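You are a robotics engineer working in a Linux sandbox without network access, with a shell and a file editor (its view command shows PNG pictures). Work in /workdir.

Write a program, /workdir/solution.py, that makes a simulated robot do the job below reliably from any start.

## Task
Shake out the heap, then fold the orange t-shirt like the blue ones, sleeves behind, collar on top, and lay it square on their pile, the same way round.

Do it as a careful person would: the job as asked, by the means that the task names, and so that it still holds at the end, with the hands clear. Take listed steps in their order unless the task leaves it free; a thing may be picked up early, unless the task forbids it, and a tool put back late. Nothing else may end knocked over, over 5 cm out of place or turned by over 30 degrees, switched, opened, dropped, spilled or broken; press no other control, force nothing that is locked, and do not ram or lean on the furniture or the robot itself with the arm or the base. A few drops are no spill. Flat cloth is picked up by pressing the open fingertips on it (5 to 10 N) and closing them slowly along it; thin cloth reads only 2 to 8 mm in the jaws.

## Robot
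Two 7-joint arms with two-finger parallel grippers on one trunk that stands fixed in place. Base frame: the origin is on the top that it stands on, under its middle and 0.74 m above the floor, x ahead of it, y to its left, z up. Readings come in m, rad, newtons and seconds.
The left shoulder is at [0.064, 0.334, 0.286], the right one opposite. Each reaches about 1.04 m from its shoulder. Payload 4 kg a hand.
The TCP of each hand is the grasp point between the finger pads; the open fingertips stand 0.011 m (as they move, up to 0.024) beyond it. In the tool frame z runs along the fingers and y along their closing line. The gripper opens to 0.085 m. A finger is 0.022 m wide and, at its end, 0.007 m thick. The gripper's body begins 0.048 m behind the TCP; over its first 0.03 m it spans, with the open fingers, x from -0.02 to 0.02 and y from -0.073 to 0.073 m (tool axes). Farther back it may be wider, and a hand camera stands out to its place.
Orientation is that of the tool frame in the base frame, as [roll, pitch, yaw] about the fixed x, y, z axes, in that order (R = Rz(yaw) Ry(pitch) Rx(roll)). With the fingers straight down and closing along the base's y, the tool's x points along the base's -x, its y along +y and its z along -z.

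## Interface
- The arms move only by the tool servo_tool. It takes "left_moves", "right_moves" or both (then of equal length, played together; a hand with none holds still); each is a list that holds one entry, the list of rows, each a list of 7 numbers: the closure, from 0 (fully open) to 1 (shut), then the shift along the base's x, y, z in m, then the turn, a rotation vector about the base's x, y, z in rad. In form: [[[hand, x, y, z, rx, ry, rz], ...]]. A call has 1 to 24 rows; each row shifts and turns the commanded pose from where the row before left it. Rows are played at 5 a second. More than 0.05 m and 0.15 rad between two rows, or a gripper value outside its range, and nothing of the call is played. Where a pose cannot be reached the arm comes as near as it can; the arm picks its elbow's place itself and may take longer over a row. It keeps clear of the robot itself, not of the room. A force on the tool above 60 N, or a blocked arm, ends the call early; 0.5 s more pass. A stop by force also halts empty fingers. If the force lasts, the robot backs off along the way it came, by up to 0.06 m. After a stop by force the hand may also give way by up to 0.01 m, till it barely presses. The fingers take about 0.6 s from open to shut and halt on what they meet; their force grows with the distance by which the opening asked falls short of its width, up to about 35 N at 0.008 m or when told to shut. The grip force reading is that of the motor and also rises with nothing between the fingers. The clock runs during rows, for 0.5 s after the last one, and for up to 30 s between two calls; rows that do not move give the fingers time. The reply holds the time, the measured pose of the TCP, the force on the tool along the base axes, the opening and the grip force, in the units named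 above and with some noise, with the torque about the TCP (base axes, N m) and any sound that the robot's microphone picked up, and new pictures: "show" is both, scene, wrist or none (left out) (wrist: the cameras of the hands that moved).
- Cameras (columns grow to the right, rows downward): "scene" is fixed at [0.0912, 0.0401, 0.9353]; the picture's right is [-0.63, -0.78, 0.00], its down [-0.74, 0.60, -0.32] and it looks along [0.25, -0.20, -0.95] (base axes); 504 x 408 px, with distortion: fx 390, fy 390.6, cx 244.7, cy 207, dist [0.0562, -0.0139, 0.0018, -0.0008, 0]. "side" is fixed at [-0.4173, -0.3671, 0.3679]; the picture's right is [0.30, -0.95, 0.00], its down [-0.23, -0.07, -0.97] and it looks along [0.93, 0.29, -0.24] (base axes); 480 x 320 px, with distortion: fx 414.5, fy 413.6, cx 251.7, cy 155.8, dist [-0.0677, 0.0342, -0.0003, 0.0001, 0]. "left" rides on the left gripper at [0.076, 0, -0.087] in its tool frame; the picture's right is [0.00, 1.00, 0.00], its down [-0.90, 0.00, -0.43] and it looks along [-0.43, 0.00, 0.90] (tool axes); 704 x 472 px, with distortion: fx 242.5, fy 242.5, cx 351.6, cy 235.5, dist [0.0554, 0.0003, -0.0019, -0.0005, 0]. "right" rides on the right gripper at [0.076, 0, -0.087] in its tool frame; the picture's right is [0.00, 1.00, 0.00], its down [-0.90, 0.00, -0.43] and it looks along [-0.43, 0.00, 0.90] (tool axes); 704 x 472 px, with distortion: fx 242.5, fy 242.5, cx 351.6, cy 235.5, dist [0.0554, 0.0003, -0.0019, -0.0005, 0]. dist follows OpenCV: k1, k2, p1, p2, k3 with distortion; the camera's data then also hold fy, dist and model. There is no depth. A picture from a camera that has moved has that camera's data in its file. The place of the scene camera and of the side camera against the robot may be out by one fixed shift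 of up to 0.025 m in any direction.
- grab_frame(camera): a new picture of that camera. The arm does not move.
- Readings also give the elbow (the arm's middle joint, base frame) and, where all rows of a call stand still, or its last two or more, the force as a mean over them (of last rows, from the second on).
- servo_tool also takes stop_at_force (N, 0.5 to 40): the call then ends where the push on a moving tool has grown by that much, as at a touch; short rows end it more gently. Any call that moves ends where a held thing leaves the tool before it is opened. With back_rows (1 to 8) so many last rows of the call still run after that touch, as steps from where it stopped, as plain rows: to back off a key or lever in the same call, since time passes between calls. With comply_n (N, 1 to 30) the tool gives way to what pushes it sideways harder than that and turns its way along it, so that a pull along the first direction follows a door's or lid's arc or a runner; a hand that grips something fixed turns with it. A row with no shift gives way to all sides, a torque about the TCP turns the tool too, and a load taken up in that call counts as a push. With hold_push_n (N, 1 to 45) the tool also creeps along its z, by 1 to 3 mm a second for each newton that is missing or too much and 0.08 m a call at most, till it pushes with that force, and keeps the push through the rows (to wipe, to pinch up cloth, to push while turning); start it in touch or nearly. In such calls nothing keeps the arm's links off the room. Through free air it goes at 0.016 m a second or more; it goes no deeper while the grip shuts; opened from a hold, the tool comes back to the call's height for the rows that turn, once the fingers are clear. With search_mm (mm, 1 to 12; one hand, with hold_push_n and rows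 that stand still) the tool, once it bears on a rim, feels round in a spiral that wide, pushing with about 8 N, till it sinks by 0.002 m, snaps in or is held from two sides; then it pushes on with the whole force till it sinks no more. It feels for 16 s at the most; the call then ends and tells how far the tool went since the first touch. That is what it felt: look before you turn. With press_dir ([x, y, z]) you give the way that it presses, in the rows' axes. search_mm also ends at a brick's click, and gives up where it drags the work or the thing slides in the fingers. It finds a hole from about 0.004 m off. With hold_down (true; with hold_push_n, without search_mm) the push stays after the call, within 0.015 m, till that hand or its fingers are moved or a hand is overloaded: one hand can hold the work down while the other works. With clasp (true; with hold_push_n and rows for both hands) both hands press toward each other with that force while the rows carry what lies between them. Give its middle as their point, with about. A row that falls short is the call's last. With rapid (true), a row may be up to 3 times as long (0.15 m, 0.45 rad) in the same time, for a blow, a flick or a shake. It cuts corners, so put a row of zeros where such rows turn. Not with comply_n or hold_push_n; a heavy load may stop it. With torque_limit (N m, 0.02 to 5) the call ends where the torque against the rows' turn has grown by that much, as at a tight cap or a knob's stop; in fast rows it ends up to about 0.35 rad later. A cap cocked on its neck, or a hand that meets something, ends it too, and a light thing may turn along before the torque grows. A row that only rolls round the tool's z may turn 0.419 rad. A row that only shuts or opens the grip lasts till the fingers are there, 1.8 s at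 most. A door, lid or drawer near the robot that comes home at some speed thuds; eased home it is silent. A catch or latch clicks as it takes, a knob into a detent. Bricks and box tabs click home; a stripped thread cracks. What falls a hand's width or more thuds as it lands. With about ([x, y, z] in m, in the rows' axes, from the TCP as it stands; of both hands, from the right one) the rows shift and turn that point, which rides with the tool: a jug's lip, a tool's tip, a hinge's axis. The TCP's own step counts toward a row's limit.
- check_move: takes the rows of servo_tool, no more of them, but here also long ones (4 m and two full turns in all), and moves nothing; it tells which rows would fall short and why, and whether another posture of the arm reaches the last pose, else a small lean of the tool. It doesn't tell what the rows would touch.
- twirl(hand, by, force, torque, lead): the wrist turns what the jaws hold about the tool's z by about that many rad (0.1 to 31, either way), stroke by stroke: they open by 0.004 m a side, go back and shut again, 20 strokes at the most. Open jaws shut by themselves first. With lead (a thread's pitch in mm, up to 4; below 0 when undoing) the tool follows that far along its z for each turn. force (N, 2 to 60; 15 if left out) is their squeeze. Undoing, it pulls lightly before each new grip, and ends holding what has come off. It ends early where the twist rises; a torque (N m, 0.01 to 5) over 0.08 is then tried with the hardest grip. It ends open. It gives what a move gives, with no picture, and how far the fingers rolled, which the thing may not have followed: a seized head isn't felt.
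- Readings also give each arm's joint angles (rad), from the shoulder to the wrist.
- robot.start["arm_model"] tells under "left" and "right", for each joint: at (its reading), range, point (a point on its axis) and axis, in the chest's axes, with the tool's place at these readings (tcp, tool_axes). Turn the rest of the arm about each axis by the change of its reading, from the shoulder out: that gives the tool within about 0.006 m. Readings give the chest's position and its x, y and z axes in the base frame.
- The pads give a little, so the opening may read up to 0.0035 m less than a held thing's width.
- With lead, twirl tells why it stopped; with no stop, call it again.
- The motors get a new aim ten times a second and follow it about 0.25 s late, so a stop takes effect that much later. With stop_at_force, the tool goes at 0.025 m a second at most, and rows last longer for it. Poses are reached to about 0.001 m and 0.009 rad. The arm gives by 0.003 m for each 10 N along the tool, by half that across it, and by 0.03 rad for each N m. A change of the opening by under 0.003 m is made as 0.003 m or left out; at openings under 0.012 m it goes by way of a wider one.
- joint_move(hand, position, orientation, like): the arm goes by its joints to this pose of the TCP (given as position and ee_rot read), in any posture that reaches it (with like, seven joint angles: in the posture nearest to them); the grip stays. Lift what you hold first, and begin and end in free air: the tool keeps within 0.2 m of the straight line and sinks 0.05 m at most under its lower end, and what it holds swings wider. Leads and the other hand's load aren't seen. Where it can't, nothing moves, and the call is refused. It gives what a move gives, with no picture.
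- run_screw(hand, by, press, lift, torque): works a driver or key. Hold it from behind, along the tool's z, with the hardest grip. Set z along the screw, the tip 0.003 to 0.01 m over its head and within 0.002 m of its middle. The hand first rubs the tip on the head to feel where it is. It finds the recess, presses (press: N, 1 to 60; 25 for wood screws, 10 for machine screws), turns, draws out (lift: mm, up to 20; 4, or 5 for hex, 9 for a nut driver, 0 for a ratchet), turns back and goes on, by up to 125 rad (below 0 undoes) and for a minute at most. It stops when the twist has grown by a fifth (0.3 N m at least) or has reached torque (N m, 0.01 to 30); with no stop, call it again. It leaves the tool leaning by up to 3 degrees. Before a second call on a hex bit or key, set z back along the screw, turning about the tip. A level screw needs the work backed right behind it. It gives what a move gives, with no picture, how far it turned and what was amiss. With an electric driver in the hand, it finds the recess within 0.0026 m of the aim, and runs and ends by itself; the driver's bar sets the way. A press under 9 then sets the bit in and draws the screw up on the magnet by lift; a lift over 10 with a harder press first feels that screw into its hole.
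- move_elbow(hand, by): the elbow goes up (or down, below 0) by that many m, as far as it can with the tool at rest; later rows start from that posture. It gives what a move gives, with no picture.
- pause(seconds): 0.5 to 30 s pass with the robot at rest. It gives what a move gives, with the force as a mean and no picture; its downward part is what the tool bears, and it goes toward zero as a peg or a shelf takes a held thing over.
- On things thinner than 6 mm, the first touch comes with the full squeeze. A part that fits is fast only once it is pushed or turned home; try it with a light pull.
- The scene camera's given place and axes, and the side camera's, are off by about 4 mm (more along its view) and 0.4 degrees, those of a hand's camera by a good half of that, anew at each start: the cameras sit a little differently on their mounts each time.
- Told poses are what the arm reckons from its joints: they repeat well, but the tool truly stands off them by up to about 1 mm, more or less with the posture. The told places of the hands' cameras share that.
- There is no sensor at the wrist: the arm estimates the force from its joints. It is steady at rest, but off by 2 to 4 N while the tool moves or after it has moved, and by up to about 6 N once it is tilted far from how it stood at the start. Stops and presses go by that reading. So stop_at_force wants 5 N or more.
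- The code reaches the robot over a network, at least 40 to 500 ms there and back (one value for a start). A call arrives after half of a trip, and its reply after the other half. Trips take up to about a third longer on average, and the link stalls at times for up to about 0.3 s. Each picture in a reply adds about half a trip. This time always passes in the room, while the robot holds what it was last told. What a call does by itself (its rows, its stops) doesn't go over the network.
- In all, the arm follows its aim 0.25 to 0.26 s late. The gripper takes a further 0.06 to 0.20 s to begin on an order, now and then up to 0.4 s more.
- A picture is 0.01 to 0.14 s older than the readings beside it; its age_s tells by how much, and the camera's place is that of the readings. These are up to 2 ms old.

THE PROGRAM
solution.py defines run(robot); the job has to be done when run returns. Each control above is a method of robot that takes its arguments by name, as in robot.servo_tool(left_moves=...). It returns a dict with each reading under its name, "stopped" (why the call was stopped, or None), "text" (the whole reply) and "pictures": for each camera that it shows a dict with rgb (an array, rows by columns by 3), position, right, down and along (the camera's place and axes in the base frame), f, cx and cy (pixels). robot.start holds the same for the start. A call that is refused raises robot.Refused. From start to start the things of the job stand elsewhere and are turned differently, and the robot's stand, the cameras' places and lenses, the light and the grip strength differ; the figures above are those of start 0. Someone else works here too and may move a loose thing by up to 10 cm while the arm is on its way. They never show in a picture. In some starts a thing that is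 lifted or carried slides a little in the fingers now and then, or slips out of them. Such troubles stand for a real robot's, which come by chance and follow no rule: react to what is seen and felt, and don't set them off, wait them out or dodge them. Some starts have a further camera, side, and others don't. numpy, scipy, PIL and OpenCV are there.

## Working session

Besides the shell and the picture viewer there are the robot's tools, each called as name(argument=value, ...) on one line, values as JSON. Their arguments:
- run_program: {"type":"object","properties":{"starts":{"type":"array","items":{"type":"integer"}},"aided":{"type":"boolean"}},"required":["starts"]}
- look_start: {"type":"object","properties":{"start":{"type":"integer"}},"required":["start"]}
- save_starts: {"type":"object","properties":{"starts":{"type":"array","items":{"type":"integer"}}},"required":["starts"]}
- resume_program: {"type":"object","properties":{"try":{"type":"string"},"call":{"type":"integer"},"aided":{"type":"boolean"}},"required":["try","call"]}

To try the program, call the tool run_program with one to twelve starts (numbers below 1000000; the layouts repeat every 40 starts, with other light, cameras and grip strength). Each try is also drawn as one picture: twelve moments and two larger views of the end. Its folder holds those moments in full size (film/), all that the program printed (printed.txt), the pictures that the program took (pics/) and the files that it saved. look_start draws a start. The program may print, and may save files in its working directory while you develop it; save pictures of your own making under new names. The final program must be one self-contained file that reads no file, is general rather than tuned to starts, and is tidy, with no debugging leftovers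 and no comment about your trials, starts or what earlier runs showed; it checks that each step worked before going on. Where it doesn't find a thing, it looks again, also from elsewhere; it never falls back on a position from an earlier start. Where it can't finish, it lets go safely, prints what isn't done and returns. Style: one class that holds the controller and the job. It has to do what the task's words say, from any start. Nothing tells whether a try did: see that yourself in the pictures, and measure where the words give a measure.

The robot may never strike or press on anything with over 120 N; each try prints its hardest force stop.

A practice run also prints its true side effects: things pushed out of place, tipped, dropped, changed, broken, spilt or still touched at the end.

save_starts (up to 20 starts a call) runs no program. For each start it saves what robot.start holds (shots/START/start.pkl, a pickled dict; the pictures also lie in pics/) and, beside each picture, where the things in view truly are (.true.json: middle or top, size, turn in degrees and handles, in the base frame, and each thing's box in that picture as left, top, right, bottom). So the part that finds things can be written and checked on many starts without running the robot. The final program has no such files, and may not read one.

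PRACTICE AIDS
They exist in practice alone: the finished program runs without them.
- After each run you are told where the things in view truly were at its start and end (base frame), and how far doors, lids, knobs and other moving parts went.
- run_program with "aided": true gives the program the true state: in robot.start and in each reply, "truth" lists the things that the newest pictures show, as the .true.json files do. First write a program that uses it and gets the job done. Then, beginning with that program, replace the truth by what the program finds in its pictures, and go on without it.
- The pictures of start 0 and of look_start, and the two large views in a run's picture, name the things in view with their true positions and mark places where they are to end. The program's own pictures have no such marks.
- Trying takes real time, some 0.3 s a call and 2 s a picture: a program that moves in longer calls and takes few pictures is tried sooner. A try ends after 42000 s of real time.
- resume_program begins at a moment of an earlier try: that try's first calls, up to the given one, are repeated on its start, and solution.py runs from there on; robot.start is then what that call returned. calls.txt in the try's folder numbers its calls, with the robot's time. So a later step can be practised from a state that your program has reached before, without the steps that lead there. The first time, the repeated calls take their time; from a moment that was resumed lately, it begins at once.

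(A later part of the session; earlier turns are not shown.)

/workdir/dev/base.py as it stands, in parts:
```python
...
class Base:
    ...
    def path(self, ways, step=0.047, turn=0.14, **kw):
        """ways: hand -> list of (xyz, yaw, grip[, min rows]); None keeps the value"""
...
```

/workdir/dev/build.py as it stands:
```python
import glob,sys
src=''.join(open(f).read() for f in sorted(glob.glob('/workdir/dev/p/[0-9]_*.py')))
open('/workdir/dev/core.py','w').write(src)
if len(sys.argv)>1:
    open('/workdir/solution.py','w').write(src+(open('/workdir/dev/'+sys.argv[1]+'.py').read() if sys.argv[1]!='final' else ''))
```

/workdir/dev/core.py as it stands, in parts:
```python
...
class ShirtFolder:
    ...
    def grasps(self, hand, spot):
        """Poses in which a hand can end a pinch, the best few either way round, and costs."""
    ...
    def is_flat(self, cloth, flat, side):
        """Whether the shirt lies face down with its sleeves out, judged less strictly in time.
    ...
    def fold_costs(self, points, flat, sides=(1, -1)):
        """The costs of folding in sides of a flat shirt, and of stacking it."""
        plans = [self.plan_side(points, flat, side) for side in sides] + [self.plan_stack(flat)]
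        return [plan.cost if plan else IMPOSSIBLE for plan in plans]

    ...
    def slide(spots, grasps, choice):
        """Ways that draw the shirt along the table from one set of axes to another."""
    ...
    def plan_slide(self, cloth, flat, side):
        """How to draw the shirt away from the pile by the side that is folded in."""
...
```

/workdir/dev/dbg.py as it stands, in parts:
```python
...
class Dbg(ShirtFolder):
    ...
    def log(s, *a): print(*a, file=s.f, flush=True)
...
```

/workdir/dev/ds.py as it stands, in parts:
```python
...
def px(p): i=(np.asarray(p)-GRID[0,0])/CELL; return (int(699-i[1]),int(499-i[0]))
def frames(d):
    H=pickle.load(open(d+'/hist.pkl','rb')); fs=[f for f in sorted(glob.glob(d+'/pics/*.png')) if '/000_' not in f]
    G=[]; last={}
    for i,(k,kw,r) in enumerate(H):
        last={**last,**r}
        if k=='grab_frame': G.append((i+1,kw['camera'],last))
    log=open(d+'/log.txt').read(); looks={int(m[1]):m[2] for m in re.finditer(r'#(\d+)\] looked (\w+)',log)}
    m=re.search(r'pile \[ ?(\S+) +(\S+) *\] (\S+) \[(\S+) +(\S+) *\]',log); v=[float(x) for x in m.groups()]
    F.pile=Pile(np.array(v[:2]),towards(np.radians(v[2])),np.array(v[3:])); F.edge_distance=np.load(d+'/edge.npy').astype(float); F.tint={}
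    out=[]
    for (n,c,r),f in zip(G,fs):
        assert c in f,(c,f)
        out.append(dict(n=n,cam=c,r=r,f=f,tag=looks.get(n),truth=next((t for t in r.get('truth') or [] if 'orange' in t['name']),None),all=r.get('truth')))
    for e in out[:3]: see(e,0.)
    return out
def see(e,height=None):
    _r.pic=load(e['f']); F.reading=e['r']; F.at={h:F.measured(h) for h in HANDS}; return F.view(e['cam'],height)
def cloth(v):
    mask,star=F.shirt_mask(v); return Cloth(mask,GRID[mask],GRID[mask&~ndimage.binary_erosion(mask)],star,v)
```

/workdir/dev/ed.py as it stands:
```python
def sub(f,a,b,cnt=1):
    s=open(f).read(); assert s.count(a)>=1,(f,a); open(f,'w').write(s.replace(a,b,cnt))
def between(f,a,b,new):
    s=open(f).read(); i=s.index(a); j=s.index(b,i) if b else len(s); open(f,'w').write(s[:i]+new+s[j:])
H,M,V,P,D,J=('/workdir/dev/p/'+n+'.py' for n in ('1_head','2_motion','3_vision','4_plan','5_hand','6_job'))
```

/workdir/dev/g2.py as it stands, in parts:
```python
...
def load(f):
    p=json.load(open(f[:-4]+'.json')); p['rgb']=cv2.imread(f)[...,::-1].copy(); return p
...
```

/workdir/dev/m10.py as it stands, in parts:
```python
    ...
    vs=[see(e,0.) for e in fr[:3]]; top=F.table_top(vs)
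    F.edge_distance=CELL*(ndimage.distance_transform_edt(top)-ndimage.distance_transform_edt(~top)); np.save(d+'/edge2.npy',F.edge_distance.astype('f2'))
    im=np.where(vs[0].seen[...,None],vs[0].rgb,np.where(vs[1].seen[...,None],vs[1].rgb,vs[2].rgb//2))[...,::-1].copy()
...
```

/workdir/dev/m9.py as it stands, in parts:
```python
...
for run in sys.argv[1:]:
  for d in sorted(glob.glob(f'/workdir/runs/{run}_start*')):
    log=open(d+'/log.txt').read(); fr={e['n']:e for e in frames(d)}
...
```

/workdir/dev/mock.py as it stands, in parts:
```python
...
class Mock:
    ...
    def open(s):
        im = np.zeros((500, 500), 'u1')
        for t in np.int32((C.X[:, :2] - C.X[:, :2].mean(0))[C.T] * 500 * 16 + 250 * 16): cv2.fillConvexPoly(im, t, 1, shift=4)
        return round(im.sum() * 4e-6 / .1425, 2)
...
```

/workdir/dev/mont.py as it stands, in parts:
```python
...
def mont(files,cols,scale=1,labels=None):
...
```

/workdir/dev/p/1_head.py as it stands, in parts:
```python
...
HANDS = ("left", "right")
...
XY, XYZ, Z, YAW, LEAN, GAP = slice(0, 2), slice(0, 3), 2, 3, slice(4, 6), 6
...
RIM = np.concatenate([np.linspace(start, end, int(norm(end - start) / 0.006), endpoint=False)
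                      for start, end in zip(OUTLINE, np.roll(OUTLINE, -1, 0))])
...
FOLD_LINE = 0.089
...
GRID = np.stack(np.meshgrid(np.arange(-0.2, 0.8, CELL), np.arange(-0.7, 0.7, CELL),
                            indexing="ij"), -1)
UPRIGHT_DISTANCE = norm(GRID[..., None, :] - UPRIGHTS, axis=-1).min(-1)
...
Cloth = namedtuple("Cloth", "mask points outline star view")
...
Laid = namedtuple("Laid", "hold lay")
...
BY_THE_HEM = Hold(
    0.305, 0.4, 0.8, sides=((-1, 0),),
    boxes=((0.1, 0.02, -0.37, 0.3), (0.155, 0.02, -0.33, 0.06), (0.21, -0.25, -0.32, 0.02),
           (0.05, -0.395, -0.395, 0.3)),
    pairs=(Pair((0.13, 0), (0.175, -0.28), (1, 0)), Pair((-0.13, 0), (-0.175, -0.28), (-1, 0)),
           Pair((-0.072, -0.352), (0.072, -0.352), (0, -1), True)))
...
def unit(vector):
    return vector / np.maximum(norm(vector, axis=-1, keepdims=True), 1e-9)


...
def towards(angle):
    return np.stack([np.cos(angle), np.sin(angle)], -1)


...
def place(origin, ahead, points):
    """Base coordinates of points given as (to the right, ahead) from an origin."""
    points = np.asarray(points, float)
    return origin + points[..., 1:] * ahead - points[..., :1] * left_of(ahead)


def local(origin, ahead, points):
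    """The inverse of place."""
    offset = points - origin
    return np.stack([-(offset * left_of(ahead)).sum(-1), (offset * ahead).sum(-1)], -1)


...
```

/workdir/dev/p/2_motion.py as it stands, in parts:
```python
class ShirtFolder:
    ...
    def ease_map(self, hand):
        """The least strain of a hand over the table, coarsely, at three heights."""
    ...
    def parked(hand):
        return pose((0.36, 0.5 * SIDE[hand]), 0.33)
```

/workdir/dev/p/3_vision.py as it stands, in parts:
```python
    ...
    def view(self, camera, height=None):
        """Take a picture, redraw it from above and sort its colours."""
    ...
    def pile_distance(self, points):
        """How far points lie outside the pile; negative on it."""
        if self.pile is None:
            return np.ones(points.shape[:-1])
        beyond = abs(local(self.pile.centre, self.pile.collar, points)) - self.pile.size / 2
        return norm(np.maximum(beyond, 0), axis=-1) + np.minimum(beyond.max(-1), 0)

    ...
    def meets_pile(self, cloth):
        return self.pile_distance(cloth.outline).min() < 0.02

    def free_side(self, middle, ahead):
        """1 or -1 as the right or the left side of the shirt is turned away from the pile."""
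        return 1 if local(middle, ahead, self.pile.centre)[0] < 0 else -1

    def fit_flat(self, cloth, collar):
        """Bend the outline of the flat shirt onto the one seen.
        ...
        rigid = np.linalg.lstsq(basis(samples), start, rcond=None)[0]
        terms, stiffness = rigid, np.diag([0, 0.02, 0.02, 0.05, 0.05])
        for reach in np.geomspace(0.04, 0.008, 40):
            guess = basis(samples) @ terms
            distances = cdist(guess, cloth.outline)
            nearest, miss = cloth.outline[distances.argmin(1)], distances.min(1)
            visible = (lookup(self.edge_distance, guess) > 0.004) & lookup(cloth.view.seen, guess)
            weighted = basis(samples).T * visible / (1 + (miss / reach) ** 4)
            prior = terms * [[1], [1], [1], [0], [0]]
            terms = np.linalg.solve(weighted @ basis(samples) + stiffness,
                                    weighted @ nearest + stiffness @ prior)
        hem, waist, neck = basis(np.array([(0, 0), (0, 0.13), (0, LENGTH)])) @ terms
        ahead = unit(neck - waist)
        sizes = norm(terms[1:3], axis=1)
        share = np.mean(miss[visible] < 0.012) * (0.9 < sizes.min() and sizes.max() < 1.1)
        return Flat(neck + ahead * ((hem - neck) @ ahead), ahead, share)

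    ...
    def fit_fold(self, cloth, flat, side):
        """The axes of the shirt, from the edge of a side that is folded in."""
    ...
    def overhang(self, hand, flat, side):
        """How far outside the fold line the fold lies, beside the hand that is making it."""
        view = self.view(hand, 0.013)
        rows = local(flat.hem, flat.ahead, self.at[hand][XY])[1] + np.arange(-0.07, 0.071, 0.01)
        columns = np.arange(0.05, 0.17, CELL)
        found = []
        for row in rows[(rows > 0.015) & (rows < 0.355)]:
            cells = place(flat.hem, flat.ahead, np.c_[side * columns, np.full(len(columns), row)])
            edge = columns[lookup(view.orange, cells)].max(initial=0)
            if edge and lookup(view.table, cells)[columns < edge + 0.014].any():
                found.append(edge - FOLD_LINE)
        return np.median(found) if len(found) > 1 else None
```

View /workdir/v/a.png

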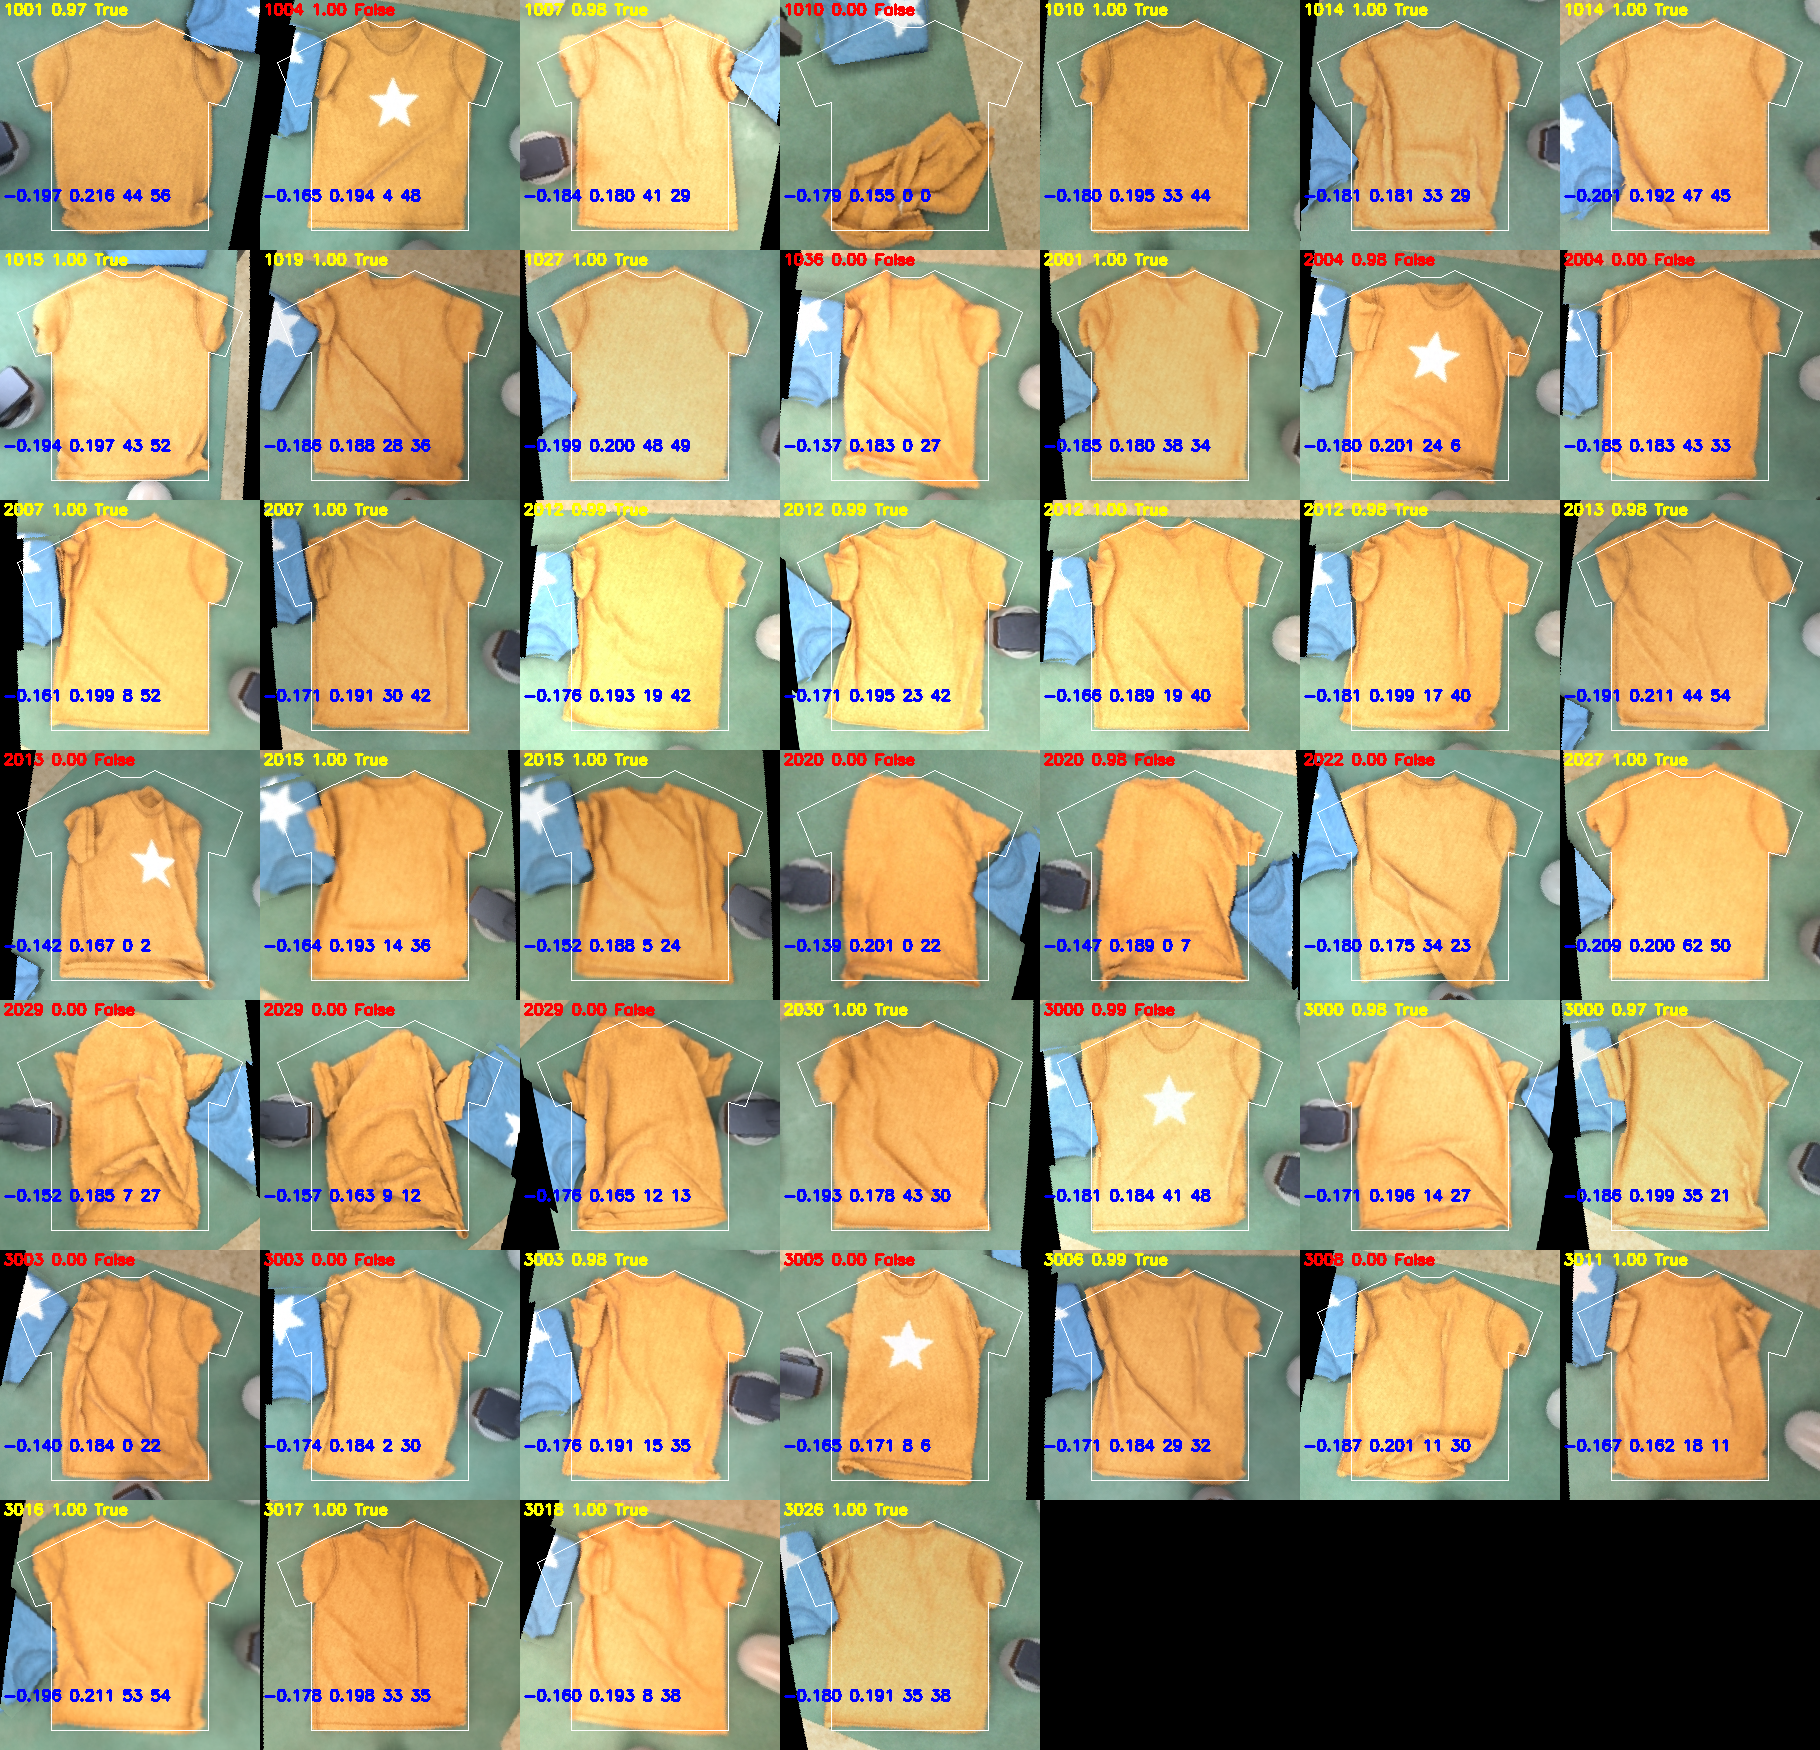

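View /workdir/v/b.png

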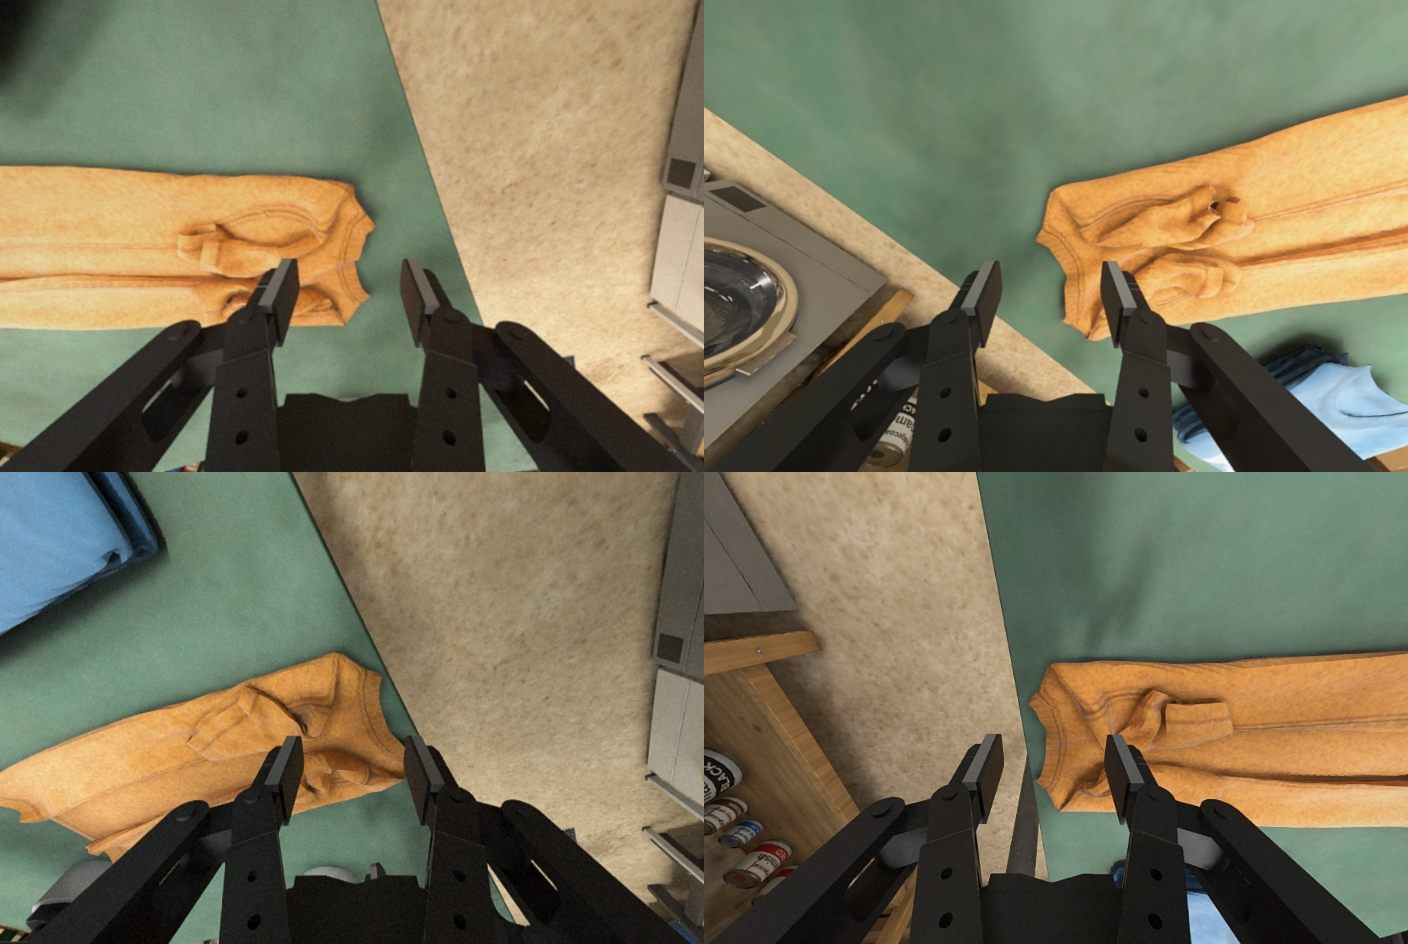

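```bash
cd /workdir/dev; python3 - <<'EOF'
from ed import *
sub(V,'''            prior = terms * [[1], [1], [1], [0], [0]]
''','''            prior = np.vstack([terms[0], unit(terms[1:3]), np.zeros((2, 2))])
''')
sub(V,'self.view(hand, 0.013)','self.view(hand, 0.014)')
EOF
cd ..; python3 dev/build.py dbg; cd dev; cat > n4.py <<'EOF'
"""slides planned on saved hem lays"""
from ds import *; import time
T=[]
for rs in sys.argv[2].split(','):
    d='/workdir/runs/'+rs.replace('/','_start'); log=open(d+'/log.txt').read(); fr={e['n']:e for e in frames(d)}; F.ease=None
    if os.path.exists(d+'/edge2.npy'): F.edge_distance=np.load(d+'/edge2.npy').astype(float)
    for m in re.finditer(r'LAY (flat) \S+ \((\[.*?\]), (-?\d+), (-?\d)\)',log):
        lk=re.search(r'#(\d+)\] looked (\w+)',log[m.end():])
        if not lk or lk[2]!=m[1]: continue
        e=fr[int(lk[1])]; v=see(e); c=cloth(v); f=F.fit_flat(c,-towards(np.radians(int(m[3])))); side=F.free_side(c.points.mean(0),f.ahead); F.lays=[Laid(BY_THE_HEM,None)]
        ok=F.is_flat(c,f,side); tx=f'{rs} {f.share:.2f} {ok} meets {F.meets_pile(c)}'
        if ok and F.meets_pile(c):
            if F.ease is None: F.ease={h:F.ease_map(h) for h in HANDS}
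            F.at={h:F.parked(h) for h in HANDS}; k1=F.fold_costs(c.points,f,[side,-side])
            mk=c.mask&(side*local(f.hem,f.ahead,GRID)[...,0]<FOLD_LINE); c2=Cloth(mk,GRID[mk],GRID[mk&~ndimage.binary_erosion(mk)],c.star,v); f=F.fit_fold(c2,f,side)
            t=time.time(); p=F.plan_slide(c2,f,side); im=v.rgb[...,::-1].copy(); im[abs(F.edge_distance)<.0015]=(0,0,255); im[abs(UPRIGHT_DISTANCE-.046)<.001]=(255,255,0); im[abs(F.pile_distance(GRID))<.001]=(255,255,255); im=im[::-1,::-1].copy()
            tx+=f' before {np.round(k1,0)} slide {p.cost:.0f} {time.time()-t:.0f}s'
            if p.spots:
                g=p.choice[1]; o=place(g.hem,g.ahead,np.c_[side*np.minimum(RIM[:,0],FOLD_LINE),RIM[:,1]]); cv2.polylines(im,[np.int32([px(q) for q in o])],True,(255,0,0),1)
                for h in p.spots: cv2.arrowedLine(im,px(p.grasps[h][XY]),px(F.slide(p.spots,p.grasps,p.choice)[h][-1,XY]),(0,0,255) if h=='left' else (0,0,0),2)
                tx+=f' after {np.round(F.fold_costs(o,g,[-side]),0)} gap {F.pile_distance(o).min():.3f} lean {[round(float(norm(q[LEAN])),2) for q in p.grasps.values()]}'
            im=im[90:440,170:580].copy(); cv2.putText(im,rs,(3,20),0,.6,(0,255,255),2); T.append(im)
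        print(tx,flush=True)
cv2.imwrite(f'/workdir/v/{sys.argv[1]}.png',mont(T,4,1))
EOF
(python3 n4.py b 012/2004,012/2012,012/2015,012/2007,012/2027,011/1007 > /tmp/n4b.txt 2>&1 &); python3 n4.py a 013/3000,013/3003,013/3006,013/3011,013/3016,013/3018,013/3026; sleep 45; cat /tmp/n4b.txt
```

```text
013/3000 0.99 False meets True
013/3000 0.98 True meets True before [5. 3. 1.] slide 14 4s after [1. 9.] gap 0.034 lean [0.12, 0.0]
013/3003 1.00 True meets True before [120.   5.   2.] slide 60 10s after [11. 26.] gap -0.005 lean [0.0, 0.12]
013/3003 0.99 True meets True before [ 9. 53.  3.] slide 37 9s after [ 6. 17.] gap 0.009 lean [0.12, 0.0]
013/3003 0.98 True meets True before [15.  5.  7.] slide 30 9s after [ 3. 15.] gap 0.011 lean [0.12, 0.0]
013/3006 0.99 True meets True before [ 8. 55.  2.] slide 13 4s after [1. 8.] gap 0.032 lean [0.0, 0.12]
013/3011 1.00 True meets True before [ 0. 43.  2.] slide 15 7s after [3. 3.] gap 0.013 lean [0.0, 0.0]
013/3016 1.00 True meets True before [8. 0. 5.] slide 13 8s after [1. 8.] gap 0.037 lean [0.12, 0.0]
013/3018 1.00 True meets True before [ 1. 84.  3.] slide 26 8s after [ 2. 12.] gap 0.005 lean [0.0, 0.12]
013/3026 1.00 True meets True before [ 7. 52.  2.] slide 12 4s after [1. 8.] gap 0.032 lean [0.12, 0.0]
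012/2004 0.98 False meets True
012/2004 0.99 True meets True before [  3. 120.   4.] slide 13 4s after [1. 8.] gap 0.032 lean [0.0, 0.24]
012/2012 0.99 True meets True before [ 3. 82.  2.] slide 14 6s after [1. 9.] gap 0.026 lean [0.0, 0.12]
012/2012 1.00 True meets True before [ 2. 92.  2.] slide 14 5s after [1. 9.] gap 0.028 lean [0.0, 0.24]
012/2012 0.98 True meets True before [ 5. 77.  3.] slide 17 6s after [4. 9.] gap 0.020 lean [0.0, 0.24]
012/2015 1.00 True meets True before [ 6. 26.  1.] slide 25 4s after [4. 8.] gap 0.005 lean [0.24, 0.12]
012/2015 1.00 True meets True before [ 7. 44.  1.] slide 20 5s after [3. 8.] gap 0.013 lean [0.24, 0.12]
012/2007 1.00 True meets True before [  3. 120.   2.] slide 16 4s after [2. 9.] gap 0.021 lean [0.0, 0.0]
012/2007 1.00 True meets True before [  7. 120.   1.] slide 14 6s after [2. 8.] gap 0.032 lean [0.24, 0.12]
012/2027 1.00 True meets True before [ 3.  0. 13.] slide 18 8s after [ 0. 16.] gap 0.035 lean [0.0, 0.0]
011/1007 0.98 True meets True before [ 7. 31. 10.] slide 51 22s after [ 1. 57.] gap 0.024 lean [0.12, 0.12]
```

View /workdir/v/a.png

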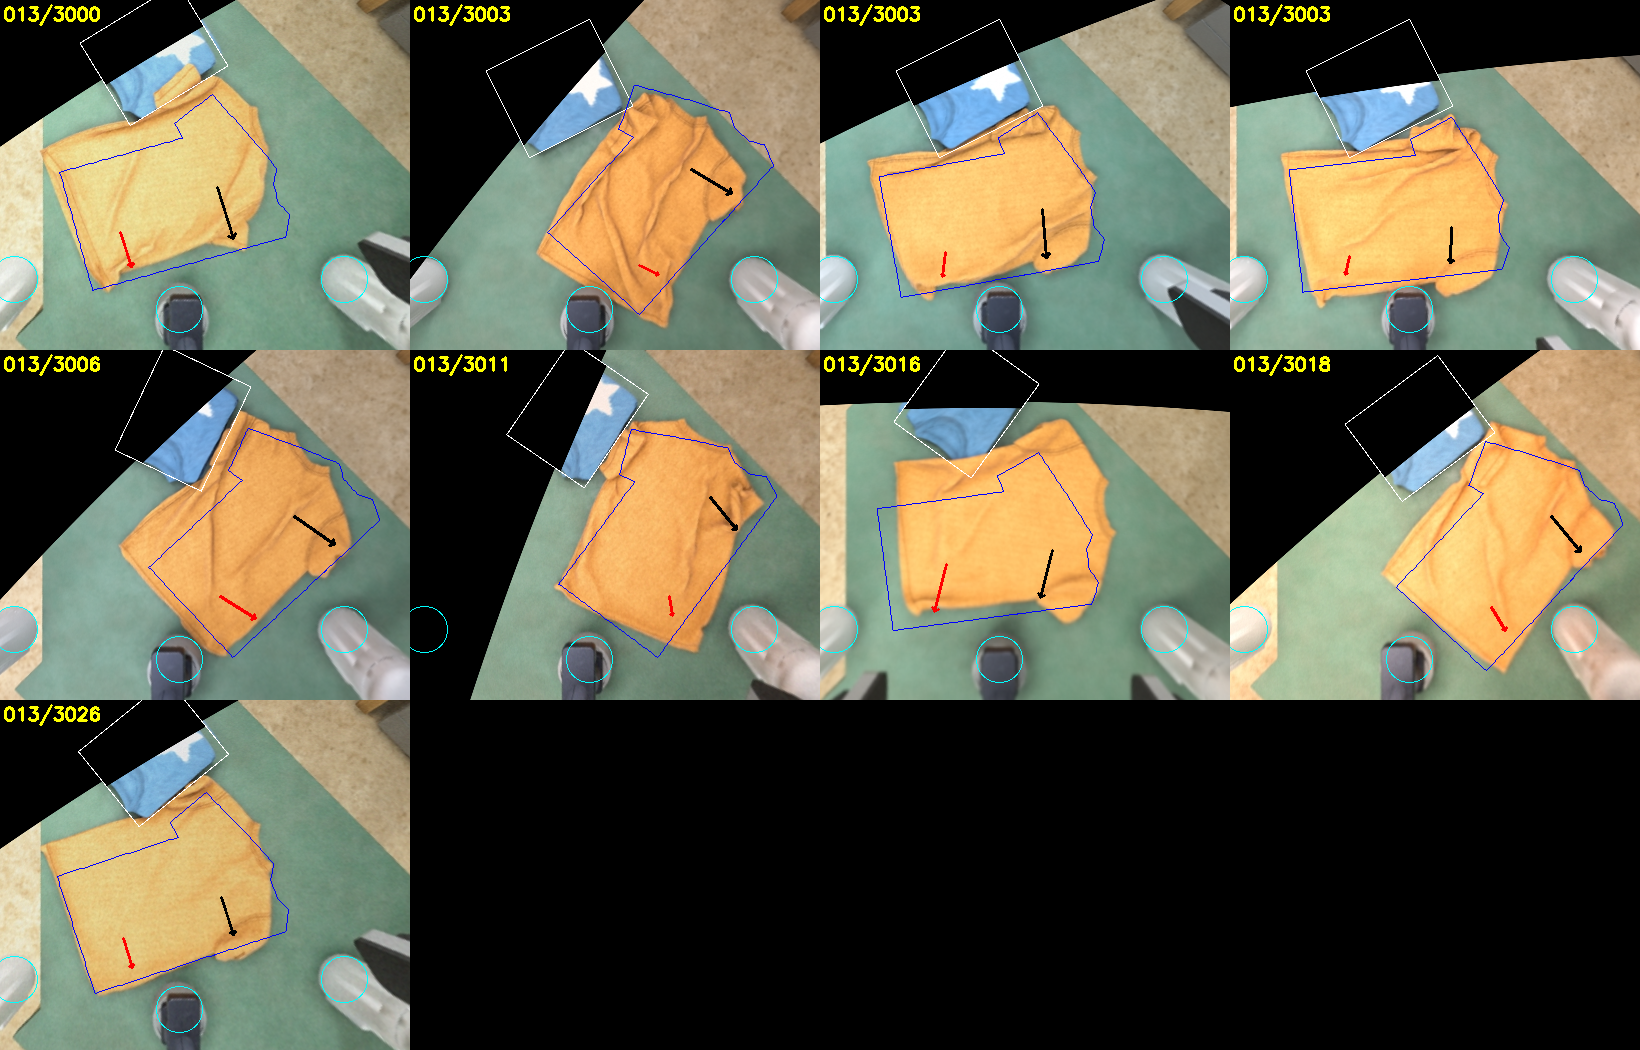

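```bash
cd /workdir; wc -l dev/p/*.py dev/dbg.py dev/x6.py; cat dev/x6.py; cat dev/dbg.py
```

```text
  249 dev/p/1_head.py
  282 dev/p/2_motion.py
  388 dev/p/3_vision.py
  191 dev/p/4_plan.py
  187 dev/p/5_hand.py
  392 dev/p/6_job.py
  131 dev/dbg.py
   19 dev/x6.py
 1839 total
"""mock from a flat shirt"""
import sys,time; sys.path.insert(0,'/workdir/dev')
import mock; from mock import Mock, os, np
S=int(sys.argv[1])
G={}; exec(open('/workdir/dev/core.py').read()+open('/workdir/dev/dbg.py').read().replace('MOCK = False','MOCK = True'),G)
class Proxy:
    def __init__(s,m): s.m=m; s.start=m.start; s.Refused=m.Refused; s.film=m.film; s.shot=m.shot
    def __getattr__(s,k): return lambda **kw: getattr(s.m,k)(**kw)
d=f'/workdir/runs/mock_start{S}'; os.system(f'rm -rf {d}'); os.makedirs(d); os.chdir(d)
m=Mock(S,bend=.018); t=time.time()
D=G['Dbg']; orig=D.spread
def spread(s):
    if s.lays: raise G['Stop']
    l=s.lay_places(G['BY_THE_HEM'],G['HANDS'])[0][1]; c=l.end-.184*l.drag
    m.flat(c,float(G['heading'](-l.drag)),False); s.centre=c; cloth=s.look(); s.lays.append(G['Laid'](G['BY_THE_HEM'],l))
    flat=s.fit_flat(cloth,-l.drag); s.log('is flat',s.is_flat(cloth,flat)); s.log(s.fold_costs(cloth.points,flat)); return cloth,flat
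D.spread=spread
G['run'](Proxy(m))
open('log.txt','a').write('\n'.join(map(str,m.notes))+f'\nmingap {m.mingap} t {m.t} real {time.time()-t}\n')


import time, pickle, traceback
CAP = 8000
MOCK = False
class Stop(Exception): pass
class Spy:
    def __init__(s, robot, owner): s.robot, s.owner, s.start, s.Refused, s.n = robot, owner, robot.start, robot.Refused, 0
    def __getattr__(s, k):
        def call(**kw):
            s.n += 1
            o = s.owner
            try: r = getattr(s.robot, k)(**kw)
            except s.Refused as e: o.log("    REFUSED", k, str(e)[:200]); o.hist.append((k, kw, {})); raise
            o.hist.append((k, kw, {a: b for a, b in r.items() if a != "pictures"}))
            for t in r.get("truth") or []:
                if "orange" in t["name"]: o.truth = t
            if r.get("stopped"): o.log("    stopped:", r["stopped"][:90], [r[h + "_force"] for h in HANDS])
            try:
                m = re.search(r"(left|right) hand out of reach(.*)", r.get("text", ""))
                if m and k == "servo_tool": o.log("    short row:", m[1], m[2][40:190], r[m[1] + "_joint angles"])
                if k in ("move_elbow", "joint_move"): h = kw["hand"]; o.log("   ", k, h, np.round(o.reading[h + "_joint angles"], 1), "->", np.round(r[h + "_joint angles"], 1), round(r["t"] - o.reading["t"], 1))
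            except Exception: o.log("logger", traceback.format_exc())
            if k == "grab_frame": o.pic = r["pictures"][kw["camera"]]["rgb"]
            return r
        return call
def px(p): i = (np.asarray(p) - GRID[0, 0]) / CELL; return (int(699 - i[1]), int(499 - i[0]))
class Dbg(ShirtFolder):
    def __init__(s, robot):
        s.f = open("log.txt", "w"); s.t0 = time.time(); s.hist = []; s.n = 0; s.truth = None; s.tag = "heap"; s.im = None; s.raw = robot; s.stacks = 0; s.quiet = False
        super().__init__(Spy(robot, s))
    def log(s, *a): print(*a, file=s.f, flush=True)
    def say(s, tag):
        L = s.reading
        s.log(f"[{L['t']:.0f}s {time.time()-s.t0:.0f} #{s.robot.n}] {tag}", *[f"{h[0]} {np.round(L[h+'_position'],3).tolist()} F{L[h+'_force']} w{L[h+'_grip_width']}" for h in HANDS])
    def save(s, bgr, tag):
        s.n += 1; s.file = f"m{s.n:02d}_{tag}.png"; cv2.imwrite(s.file, bgr)
    def snap(s, tag):
        if MOCK: s.raw.shot(tag); s.save(s.raw.film[-1], "s" + tag); return
        cam = "side" if "side" in s.robot.start["pictures"] else "scene"
        s.save(s.robot.grab_frame(camera=cam)["pictures"][cam]["rgb"][..., ::-1], "s" + tag)
    def play(s, ways, **kw):
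        goal = {h: np.array(w[-1]) for h, w in ways.items()}
        r = super().play(ways, **kw)
        for h in goal:
            m = s.measured(h); e = norm(m[XYZ] - goal[h][XYZ]); a = (rotation(m) * rotation(goal[h]).inv()).magnitude()
            if not r and (e > .007 or a > .08): s.log("    SHORT", h, round(e, 3), round(a, 2), goal[h].round(2), s.reading[h + "_joint angles"])
        return r
    def route(s, ways, start=None, fixed_end=False):
        r = super().route(ways, start, fixed_end)
        if start is None and not fixed_end and r[0] > 12: s.log("    route cost", round(r[0], 1))
        return r
    def look(s, expected=None, height=None):
        c = super().look(expected, height); s.say("looked " + s.tag)
        s.im = c.view.rgb[::-1, ::-1, ::-1].copy(); s.save(s.im, s.tag); s.top = s.file
        t = s.truth
        if t: s.log("   truth", {k: np.round(t[k], 3).tolist() for k in ("own_corners", "neck", "lies_open", "top_z") if k in t}, "area", round(area(c.mask), 3), "star", round(area(c.star), 4))
        pickle.dump(s.hist, open("hist.pkl", "wb"))
        if time.time() - s.t0 > CAP + {"side": 600, "end": 1500}.get(s.tag, 0): raise Stop
        return c
    def survey(s):
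        super().survey(); s.say("surveyed"); s.log("   table", round(area(s.edge_distance > 0), 3))
        np.save("edge.npy", s.edge_distance.astype("f2"))
    def find_pile(s, near):
        r = super().find_pile(near)
        if s.pile: s.log("   pile", s.pile.centre.round(3), np.degrees(heading(s.pile.collar)).round(1), s.pile.size.round(3), r)
        return r
    def plan(s, spots, choices, ways):
        t = time.time(); p = super().plan(spots, choices, ways)
        if s.quiet: return p
        s.log(f"   plan {p.cost:.1f} ({time.time()-t:.1f}s)", [q.point.round(3).tolist() for q in spots], p.spots and {h[0]: p.grasps[h][:6].round(2).tolist() for h in p.spots}, (p.choice.end.round(2).tolist(), int(np.degrees(heading(p.choice.drag))), int(p.choice.side)) if isinstance(p.choice, Lay) else "")
        return p
    def pinch(s, cloth, plan):
        if plan.spots and s.im is not None:
            for h, q in plan.spots.items():
                g = plan.grasps[h]; m = g[XY] + s.sweep(q, g); j = left_of(towards(g[YAW])) * q.gap / 2
                cv2.line(s.im, px(m - j), px(m + j), (0, 0, 255) if h == "left" else (255, 0, 0), 1)
            cv2.imwrite(s.top, s.im)
        super().pinch(cloth, plan); s.say("pinched")
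    def still_there(s, cloth, hand, point):
        r = super().still_there(cloth, hand, point)
        if not r: s.log("    ALARM"); s.save(s.view(hand).rgb[::-1, ::-1, ::-1], "moved")
        return r
    def stretch(s, limit):
        a = norm(s.at["left"][XY] - s.at["right"][XY]); r = super().stretch(limit); s.say(f"stretched {a:.3f} -> {r:.3f}"); return r
    def offers(s, cloth):
        o = list(super().offers(cloth)); s.log("   offers", [(NAME[h], round(c)) for c, h, _ in o], "diameter", round(cdist(cloth.outline, cloth.outline).max(), 3)); return o
    def lay(s, cloth, hold, plan):
        s.tag = NAME[hold]; s.log("  LAY", s.tag, round(plan.cost, 1), (plan.choice.end.round(2).tolist(), int(np.degrees(heading(plan.choice.drag))), int(plan.choice.side)))
        return super().lay(cloth, hold, plan)
    def recognise(s, cloth, drag):
        r = super().recognise(cloth, drag); s.log("   shape", round(float(r.match), 2), r.face_up, "corners", r.corners is not None, "cuffs", r.cuffs is not None); return r
    def fit_flat(s, cloth, collar):
        r = super().fit_flat(cloth, collar); x = local(r.hem, r.ahead, cloth.points)[:, 0]
        s.log("   flat", r.hem.round(3), np.degrees(heading(r.ahead)).round(1), round(r.share, 2), round(x.min(), 3), round(x.max(), 3)); return r
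    def fit_strip(s, cloth, flat):
        r = super().fit_strip(cloth, flat); q = local(r.hem, r.ahead, cloth.points)
        s.log("   strip", r.hem.round(3), np.degrees(heading(r.ahead)).round(1), round(r.share, 2), q.min(0).round(3), q.max(0).round(3), [round(np.ptp(q[abs(q[:, 1] - y) < .004, 0]), 3) for y in (.03, .12, .21, .3, .35) if y < q[:, 1].max()]); return r
    def later_cost(s, *a):
        s.quiet = True; r = super().later_cost(*a); s.quiet = False; return r
    def is_flat(s, *a): r = super().is_flat(*a); s.log("   is flat", r); return r
    def fold_sides(s, *a): s.tag = "side"; return super().fold_sides(*a)
    def stack(s, *a): s.tag = "end"; s.stacks += 1; return super().stack(*a)
    def wrists(s, tag):
        for h in HANDS: s.save(s.robot.grab_frame(camera=h)["pictures"][h]["rgb"][..., ::-1], "w" + tag + h[0])
    def follow(s, ways, step=0.047):
        if s.tag != "end" or step != .033: return super().follow(ways, step)
        s.log("   path", {h: local(s.pile.centre, s.pile.collar, w[:, XY]).round(3).tolist() for h, w in ways.items()})
        s.snap("hang"); s.wrists("hang"); s.say("hang"); s.hem()
        super().follow({h: w[:2] for h, w in ways.items()}, step); s.snap("mid"); s.wrists("mid"); s.say("mid"); s.hem()
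        super().follow({h: w[2:] for h, w in ways.items()}, step); s.snap("down"); s.say("down"); s.hem()
    def hem(s):
        if s.truth: P = np.array(s.truth["own_corners"] + [s.truth["neck"]]); s.log("   on pile", np.c_[local(s.pile.centre, s.pile.collar, P[:, :2]), P[:, 2]].round(3).tolist(), s.truth["top_z"])
    def is_neat(s, cloth):
        r = super().is_neat(cloth); q = local(s.pile.centre, s.pile.collar, cloth.points); s.hem(); s.snap("end")
        s.log("STACK", "OK" if r else "BAD", np.percentile(q, (0, 1, 99, 100), axis=0).round(3).T.tolist())
        s.tag = "again"
        if not r and time.time() - s.t0 > CAP - 900: raise Stop
        return r
    def do_job(s):
        try: super().do_job()
        except Setback as e: s.say("SETBACK " + str(e)[:80]); s.tag = "again"; raise
        except Stop: raise
        except Exception: s.log(traceback.format_exc()); s.tag = "again"; raise
NAME = {BY_ONE_TIP: "rope", BY_A_FLAP: "flap", BY_THE_ENDS: "diam", BY_THE_SLEEVES: "sleeves", BY_THE_HEM: "flat", TO_CHANGE_HANDS: "swap"}
def run(robot):
    e = Dbg(robot)
    try: e.work()
    except Stop: pass
    except Exception: e.log(traceback.format_exc()); print("error")
    pickle.dump(e.hist, open("hist.pkl", "wb")); e.say("end")
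```

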